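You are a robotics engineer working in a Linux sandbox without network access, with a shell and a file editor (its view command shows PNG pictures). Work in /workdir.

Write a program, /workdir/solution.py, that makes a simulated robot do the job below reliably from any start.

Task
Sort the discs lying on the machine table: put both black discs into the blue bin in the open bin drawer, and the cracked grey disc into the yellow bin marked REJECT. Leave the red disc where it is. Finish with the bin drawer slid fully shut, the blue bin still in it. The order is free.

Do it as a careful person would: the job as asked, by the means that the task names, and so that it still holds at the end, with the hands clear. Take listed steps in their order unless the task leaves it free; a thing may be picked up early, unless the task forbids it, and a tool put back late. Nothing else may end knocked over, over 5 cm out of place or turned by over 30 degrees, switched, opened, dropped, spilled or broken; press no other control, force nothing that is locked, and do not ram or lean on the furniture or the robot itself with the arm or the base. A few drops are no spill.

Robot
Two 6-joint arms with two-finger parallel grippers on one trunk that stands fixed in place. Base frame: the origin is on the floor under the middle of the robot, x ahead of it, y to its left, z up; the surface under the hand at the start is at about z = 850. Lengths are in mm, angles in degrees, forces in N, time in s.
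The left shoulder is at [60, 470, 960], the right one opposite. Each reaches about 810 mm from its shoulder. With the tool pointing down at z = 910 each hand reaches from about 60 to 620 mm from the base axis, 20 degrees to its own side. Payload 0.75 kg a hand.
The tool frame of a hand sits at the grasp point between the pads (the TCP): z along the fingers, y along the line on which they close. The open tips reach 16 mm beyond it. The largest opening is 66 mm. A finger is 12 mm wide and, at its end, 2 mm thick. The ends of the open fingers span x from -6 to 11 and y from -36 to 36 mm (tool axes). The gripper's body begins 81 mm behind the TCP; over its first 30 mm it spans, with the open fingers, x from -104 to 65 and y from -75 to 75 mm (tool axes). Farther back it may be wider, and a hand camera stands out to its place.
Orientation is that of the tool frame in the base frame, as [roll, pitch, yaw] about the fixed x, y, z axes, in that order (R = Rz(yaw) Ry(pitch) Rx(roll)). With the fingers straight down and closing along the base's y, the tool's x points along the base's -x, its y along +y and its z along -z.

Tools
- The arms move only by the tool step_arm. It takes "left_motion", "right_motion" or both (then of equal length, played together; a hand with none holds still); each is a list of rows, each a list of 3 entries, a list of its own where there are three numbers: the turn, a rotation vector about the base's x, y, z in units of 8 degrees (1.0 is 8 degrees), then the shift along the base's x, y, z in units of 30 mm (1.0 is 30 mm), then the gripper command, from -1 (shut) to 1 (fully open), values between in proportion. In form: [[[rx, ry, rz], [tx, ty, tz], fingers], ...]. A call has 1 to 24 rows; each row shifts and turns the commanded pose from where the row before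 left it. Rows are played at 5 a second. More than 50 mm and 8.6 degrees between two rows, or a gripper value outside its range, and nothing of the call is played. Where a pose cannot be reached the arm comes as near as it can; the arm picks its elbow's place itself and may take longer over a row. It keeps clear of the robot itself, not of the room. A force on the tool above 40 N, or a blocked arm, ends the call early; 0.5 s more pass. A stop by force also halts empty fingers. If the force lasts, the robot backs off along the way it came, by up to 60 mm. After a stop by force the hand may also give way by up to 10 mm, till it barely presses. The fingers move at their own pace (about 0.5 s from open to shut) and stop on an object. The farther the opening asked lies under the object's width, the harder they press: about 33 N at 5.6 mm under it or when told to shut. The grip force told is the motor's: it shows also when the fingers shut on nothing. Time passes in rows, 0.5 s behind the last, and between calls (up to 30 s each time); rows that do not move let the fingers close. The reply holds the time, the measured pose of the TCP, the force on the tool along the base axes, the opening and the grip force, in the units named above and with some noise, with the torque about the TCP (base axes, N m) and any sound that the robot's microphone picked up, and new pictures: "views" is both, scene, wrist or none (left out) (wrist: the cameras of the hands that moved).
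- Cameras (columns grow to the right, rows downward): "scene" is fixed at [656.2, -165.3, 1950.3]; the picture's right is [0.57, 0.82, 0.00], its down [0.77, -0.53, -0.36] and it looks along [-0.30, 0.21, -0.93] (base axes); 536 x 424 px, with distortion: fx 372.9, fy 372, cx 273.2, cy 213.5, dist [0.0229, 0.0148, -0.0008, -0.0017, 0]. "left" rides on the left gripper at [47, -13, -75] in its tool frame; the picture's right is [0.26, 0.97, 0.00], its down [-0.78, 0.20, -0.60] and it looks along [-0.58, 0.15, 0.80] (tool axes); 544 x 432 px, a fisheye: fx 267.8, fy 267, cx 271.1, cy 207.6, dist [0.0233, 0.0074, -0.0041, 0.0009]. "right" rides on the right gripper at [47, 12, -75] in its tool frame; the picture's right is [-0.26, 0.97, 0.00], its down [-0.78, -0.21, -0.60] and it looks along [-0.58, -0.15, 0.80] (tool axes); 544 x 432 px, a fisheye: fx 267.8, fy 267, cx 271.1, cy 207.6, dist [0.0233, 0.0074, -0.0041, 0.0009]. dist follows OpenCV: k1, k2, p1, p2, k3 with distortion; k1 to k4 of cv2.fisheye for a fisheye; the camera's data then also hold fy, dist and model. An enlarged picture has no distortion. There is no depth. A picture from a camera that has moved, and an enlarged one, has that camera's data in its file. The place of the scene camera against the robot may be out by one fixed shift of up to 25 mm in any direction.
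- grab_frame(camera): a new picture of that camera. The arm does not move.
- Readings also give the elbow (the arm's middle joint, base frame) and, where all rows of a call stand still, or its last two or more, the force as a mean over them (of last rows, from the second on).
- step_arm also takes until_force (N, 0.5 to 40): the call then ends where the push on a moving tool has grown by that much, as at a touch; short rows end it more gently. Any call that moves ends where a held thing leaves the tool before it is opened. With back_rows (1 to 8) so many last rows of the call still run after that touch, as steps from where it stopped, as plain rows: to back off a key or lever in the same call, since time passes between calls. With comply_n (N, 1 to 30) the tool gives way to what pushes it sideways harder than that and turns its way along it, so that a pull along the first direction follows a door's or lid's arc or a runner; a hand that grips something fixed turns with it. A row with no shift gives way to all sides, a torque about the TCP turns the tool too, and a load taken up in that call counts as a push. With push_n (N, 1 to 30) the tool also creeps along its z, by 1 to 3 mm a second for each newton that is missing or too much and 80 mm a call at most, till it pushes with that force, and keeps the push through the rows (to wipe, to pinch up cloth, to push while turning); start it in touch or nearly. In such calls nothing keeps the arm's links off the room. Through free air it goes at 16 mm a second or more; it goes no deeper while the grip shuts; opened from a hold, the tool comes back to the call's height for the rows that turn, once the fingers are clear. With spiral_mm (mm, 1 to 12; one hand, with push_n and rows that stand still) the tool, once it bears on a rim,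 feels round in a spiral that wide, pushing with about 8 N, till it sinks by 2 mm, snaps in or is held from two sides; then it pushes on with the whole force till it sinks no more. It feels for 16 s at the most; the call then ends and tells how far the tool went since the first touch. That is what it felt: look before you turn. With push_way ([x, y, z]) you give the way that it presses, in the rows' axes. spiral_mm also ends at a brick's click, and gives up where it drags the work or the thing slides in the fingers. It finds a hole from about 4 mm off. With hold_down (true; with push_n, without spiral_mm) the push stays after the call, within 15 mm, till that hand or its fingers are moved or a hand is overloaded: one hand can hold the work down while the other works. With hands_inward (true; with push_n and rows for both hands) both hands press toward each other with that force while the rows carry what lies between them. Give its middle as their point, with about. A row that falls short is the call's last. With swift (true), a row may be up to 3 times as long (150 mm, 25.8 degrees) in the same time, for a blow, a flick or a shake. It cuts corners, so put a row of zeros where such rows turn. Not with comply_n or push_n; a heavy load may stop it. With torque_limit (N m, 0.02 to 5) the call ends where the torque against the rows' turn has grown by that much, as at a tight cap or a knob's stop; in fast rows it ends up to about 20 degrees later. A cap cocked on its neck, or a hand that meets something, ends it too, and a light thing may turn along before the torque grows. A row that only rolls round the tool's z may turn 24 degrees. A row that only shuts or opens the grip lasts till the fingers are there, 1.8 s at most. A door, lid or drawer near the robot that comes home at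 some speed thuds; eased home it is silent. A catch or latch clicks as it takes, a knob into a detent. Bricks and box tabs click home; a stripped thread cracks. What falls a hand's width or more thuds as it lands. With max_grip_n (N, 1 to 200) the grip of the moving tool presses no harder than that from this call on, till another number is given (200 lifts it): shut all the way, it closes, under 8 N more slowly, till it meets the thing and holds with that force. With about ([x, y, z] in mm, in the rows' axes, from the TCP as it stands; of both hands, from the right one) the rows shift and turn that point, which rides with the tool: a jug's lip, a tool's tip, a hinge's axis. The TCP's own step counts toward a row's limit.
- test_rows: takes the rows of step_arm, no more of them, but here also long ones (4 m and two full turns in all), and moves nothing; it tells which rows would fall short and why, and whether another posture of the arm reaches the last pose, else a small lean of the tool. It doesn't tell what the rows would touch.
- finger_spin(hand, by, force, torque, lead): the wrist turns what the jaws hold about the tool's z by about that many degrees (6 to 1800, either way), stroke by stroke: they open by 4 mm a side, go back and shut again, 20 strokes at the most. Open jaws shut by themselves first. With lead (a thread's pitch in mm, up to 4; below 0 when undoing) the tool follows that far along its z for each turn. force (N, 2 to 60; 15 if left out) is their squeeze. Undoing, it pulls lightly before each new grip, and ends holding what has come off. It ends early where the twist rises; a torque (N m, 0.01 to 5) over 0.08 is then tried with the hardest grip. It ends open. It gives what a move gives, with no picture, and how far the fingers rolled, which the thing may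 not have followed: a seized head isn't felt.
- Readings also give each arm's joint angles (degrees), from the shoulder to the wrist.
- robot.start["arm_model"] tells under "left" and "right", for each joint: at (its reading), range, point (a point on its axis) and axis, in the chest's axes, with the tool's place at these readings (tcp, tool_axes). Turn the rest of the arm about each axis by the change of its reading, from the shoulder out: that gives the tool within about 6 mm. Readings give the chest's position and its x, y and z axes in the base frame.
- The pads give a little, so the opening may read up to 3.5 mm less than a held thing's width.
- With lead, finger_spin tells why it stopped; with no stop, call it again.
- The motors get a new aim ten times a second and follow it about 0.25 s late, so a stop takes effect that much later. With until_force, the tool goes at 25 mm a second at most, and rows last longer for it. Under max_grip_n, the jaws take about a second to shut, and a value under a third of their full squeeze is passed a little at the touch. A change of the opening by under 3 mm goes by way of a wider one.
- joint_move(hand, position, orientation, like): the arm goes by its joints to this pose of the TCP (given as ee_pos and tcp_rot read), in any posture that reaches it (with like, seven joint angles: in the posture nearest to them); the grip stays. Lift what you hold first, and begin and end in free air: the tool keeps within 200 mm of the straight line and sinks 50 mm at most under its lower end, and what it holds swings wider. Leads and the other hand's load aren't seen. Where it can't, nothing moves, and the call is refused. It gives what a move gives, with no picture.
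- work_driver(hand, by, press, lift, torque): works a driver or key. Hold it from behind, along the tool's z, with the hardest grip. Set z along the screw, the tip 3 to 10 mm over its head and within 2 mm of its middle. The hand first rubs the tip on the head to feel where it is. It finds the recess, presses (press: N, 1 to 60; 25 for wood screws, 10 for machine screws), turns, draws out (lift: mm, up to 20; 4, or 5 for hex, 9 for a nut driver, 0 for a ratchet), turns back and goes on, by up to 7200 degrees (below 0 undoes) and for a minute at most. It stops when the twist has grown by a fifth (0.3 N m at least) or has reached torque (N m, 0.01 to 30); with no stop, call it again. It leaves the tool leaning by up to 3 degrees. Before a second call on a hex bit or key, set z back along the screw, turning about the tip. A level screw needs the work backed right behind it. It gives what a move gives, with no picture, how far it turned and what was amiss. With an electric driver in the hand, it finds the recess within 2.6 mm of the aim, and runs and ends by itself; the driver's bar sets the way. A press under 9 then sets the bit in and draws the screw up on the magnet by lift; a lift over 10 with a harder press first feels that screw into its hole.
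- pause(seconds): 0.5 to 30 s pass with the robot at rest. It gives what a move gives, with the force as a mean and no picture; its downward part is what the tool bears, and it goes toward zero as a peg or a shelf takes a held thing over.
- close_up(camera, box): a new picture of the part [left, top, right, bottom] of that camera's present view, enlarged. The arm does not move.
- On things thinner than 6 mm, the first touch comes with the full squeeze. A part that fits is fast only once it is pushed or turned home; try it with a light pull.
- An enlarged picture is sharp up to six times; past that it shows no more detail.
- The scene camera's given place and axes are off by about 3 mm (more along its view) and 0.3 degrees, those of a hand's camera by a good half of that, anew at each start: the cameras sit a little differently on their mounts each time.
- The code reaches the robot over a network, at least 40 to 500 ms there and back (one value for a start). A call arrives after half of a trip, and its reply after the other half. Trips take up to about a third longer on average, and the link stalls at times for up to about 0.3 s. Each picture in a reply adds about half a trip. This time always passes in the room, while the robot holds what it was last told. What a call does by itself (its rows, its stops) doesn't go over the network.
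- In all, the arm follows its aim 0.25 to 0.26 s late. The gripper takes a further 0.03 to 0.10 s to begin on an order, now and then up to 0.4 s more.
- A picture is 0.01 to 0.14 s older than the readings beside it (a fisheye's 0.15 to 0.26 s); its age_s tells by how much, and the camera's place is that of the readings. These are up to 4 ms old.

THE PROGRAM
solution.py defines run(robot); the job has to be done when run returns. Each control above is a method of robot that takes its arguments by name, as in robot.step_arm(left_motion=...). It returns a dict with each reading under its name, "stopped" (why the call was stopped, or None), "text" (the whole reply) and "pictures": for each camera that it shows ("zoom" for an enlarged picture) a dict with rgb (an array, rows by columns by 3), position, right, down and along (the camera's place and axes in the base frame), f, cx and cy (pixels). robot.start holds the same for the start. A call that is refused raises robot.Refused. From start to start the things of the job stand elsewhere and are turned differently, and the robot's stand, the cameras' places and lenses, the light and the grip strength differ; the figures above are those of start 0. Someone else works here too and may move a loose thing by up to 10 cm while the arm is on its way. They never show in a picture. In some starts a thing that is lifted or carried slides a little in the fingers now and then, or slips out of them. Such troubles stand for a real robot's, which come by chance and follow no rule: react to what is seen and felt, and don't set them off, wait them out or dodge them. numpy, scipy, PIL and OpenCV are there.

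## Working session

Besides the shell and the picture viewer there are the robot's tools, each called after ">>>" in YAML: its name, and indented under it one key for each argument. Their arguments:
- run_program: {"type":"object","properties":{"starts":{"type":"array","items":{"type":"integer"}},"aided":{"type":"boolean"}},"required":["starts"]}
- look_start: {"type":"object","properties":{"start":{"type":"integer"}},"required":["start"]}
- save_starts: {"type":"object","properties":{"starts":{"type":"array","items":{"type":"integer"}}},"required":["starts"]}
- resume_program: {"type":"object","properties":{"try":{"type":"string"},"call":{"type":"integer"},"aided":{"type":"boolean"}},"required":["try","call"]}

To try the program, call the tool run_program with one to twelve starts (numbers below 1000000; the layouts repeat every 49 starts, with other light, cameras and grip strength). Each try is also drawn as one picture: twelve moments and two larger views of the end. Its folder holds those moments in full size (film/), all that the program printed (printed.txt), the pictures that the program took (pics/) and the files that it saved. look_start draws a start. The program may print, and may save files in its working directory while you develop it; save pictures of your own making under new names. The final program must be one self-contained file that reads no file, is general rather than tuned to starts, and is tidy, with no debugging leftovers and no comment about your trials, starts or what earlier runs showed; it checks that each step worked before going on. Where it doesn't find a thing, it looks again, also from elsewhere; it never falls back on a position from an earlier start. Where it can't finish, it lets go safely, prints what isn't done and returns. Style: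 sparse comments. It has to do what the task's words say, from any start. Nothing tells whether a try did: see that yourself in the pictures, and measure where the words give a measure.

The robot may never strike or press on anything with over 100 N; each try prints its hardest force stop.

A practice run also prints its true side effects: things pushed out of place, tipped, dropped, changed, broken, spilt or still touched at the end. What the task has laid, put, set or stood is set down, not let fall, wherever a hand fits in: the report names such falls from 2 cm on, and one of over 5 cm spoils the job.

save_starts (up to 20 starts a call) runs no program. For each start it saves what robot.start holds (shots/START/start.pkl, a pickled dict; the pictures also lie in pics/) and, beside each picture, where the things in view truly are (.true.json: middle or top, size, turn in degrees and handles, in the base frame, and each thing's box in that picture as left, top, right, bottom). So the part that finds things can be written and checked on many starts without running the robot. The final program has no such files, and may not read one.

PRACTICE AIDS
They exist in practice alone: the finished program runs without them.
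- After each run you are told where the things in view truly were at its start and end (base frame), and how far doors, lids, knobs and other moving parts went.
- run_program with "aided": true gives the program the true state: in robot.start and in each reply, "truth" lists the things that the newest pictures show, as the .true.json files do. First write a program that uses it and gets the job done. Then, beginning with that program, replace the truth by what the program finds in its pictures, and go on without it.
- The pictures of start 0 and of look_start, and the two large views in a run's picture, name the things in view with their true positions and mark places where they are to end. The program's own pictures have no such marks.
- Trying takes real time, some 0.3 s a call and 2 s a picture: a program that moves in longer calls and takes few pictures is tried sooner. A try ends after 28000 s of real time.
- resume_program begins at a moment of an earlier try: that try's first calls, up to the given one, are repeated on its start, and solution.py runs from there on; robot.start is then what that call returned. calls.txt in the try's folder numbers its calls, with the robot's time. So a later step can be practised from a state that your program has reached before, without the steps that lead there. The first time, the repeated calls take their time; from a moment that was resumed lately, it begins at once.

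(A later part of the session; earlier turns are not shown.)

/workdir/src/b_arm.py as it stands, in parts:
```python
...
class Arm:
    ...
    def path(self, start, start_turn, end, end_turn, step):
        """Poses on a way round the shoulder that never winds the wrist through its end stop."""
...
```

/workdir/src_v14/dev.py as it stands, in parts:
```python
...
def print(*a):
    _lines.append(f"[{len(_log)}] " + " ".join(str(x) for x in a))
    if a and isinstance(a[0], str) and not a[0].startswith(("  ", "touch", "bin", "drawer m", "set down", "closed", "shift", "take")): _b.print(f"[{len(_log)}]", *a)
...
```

View /workdir/runs/031_start159/film.png

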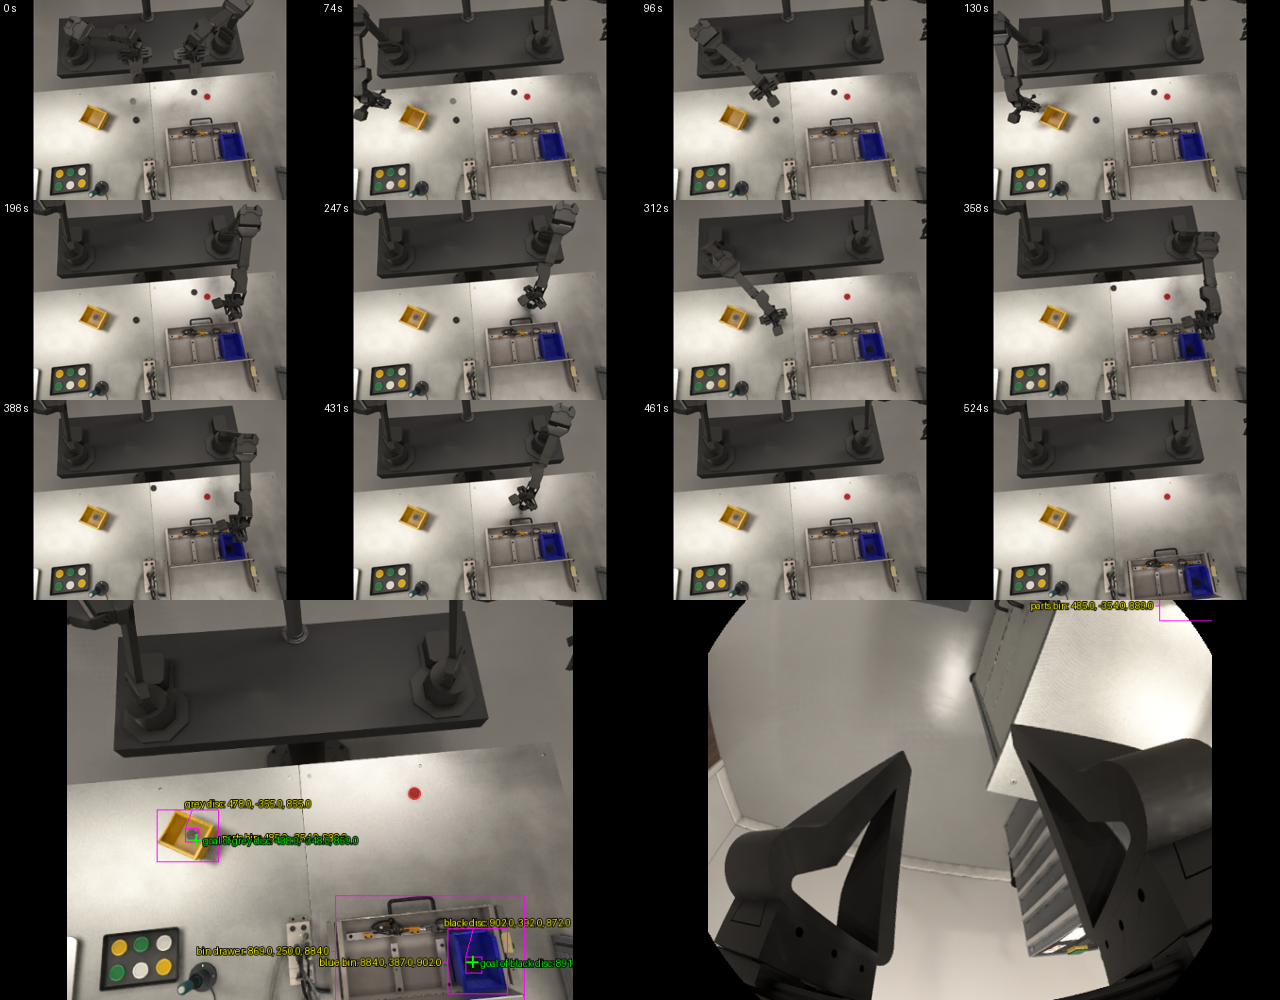

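View /workdir/v_final.png

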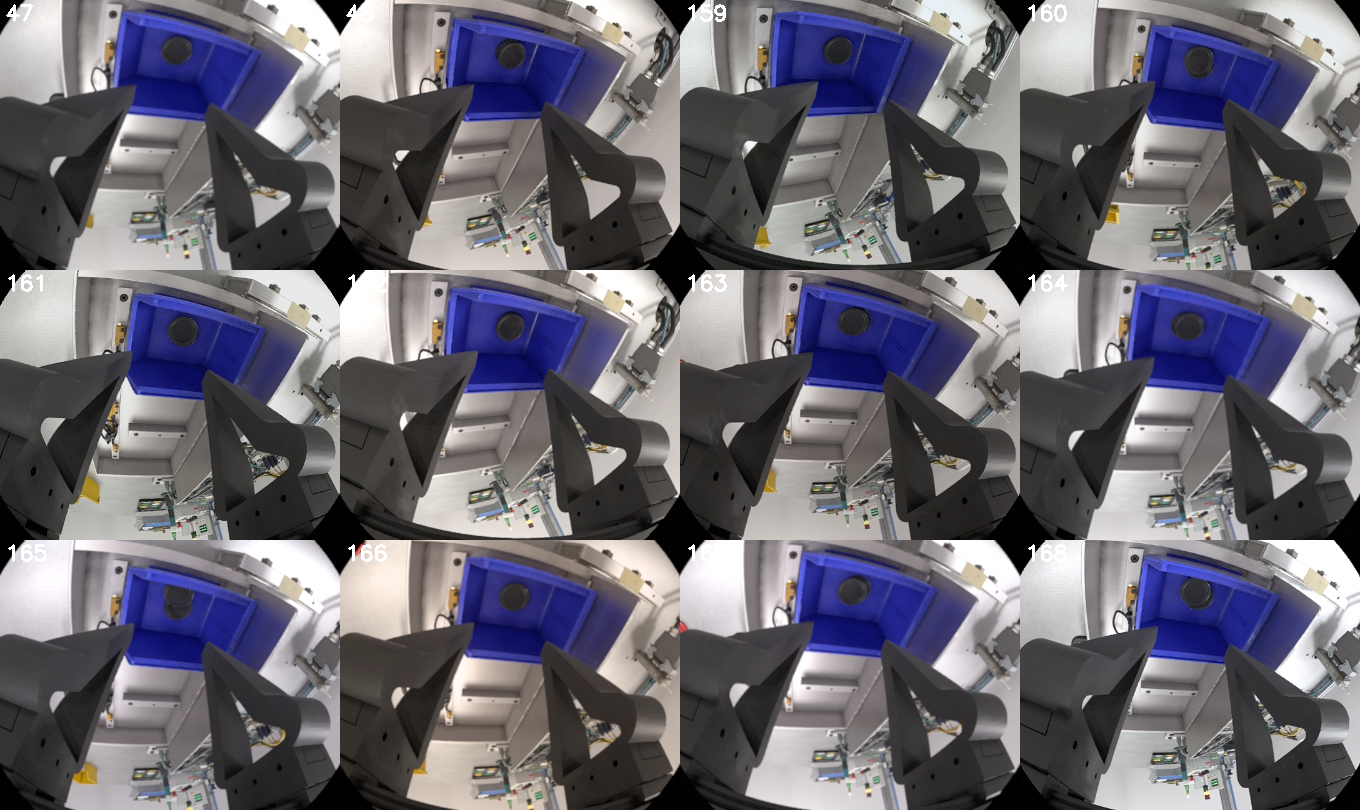

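```bash
cd /workdir && cat runs/031_start159/printed.txt; python3 - <<'E'
import glob,os,cv2,numpy as np
d="runs/031_start159"
calls=[l.split() for l in open(d+"/calls.txt")]
sc=[c for c in calls if c[3]=="grab_frame"]
ps=sorted(p for p in glob.glob(d+"/pics/*.png") if "zoom" not in p and not os.path.basename(p).startswith("000"))
print(len(sc),len(ps))
sel=[(c,p) for c,p in zip(sc,ps) if 296<float(c[1])<360]
for c,p in sel: print(c[:2],os.path.basename(p))
T=[]
for c,p in sel[:12]:
    im=cv2.resize(cv2.imread(p),(400,316)); cv2.putText(im,c[1]+" s",(5,20),0,0.7,(0,255,255),2); T.append(im)
T+= [np.zeros_like(T[0])]*(12-len(T))
cv2.imwrite("v_slip159.png",np.vstack([np.hstack(T[i:i+4]) for i in (0,4,8)]))
E
```

```text
Looking again: the disc slipped out of the fingers
Done: the discs are sorted and the drawer is shut.
62 62
['177', '296.3'] 197_scene.png
['179', '298.1'] 199_right.png
['183', '303.7'] 203_right.png
['191', '313.5'] 212_right.png
['193', '316.1'] 214_scene.png
['197', '320.6'] 218_scene.png
['199', '322.6'] 220_scene.png
['201', '324.6'] 222_scene.png
['207', '339.5'] 228_scene.png
['216', '359.1'] 238_left.png
```

View /workdir/v_slip159.png

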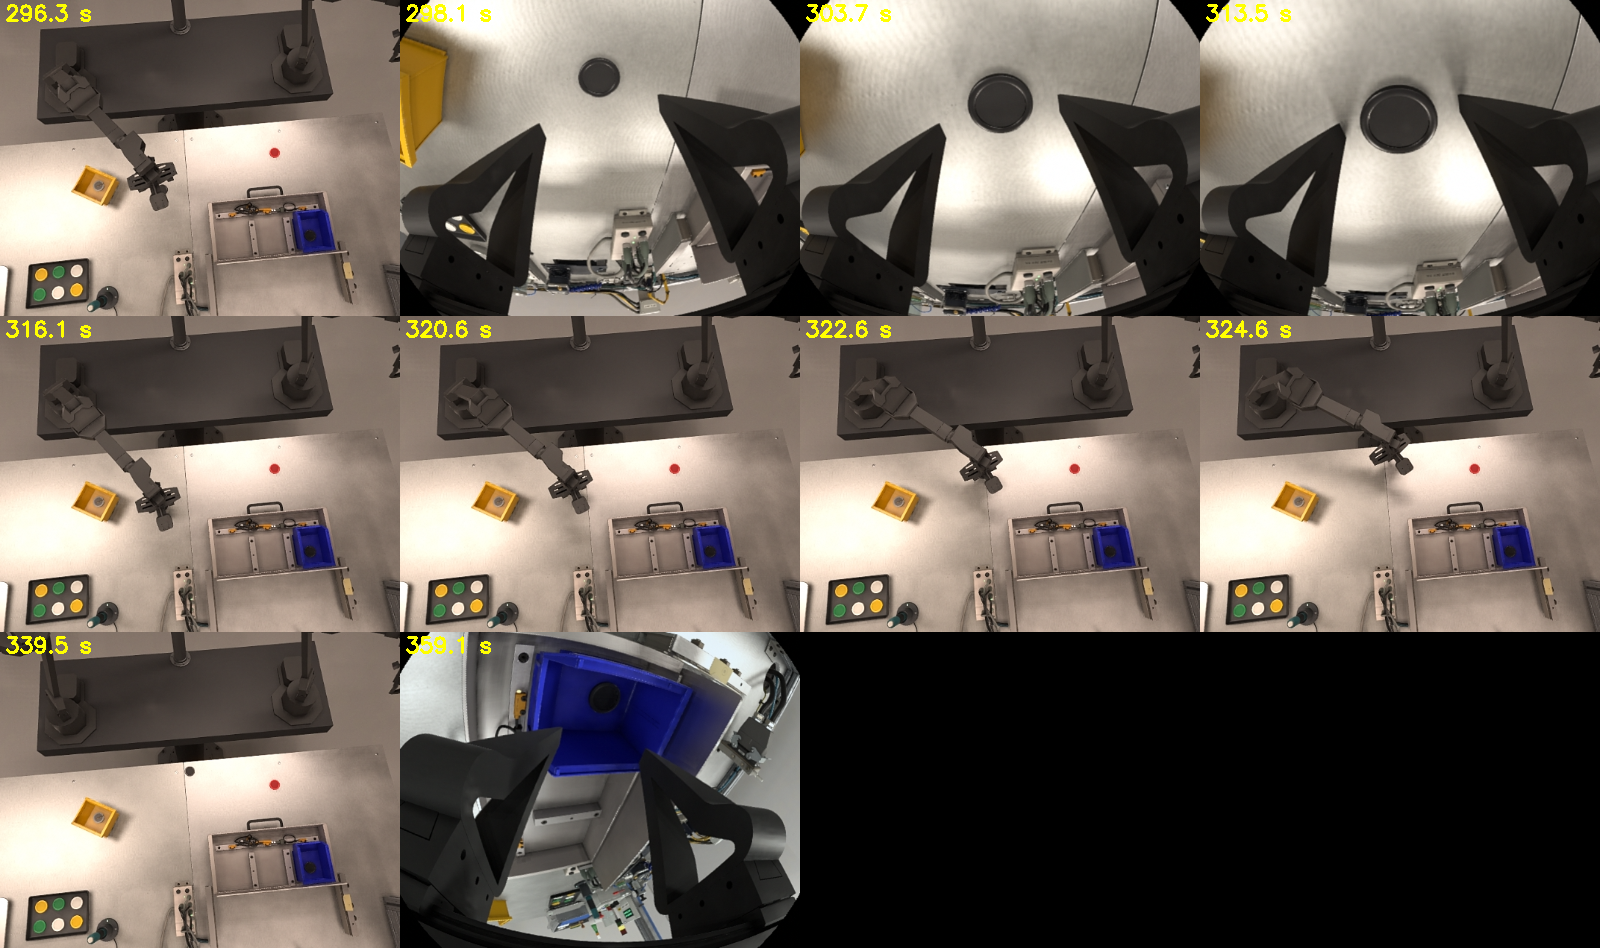

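```bash
cd /workdir && cmp solution.py final_b.py && cmp solution.py runs/031_start168/solution.py && echo "solution.py is the tested file"; grep -c "open(\|pickle\|truth\|DEV" solution.py
```

```text
solution.py is the tested file
0
```

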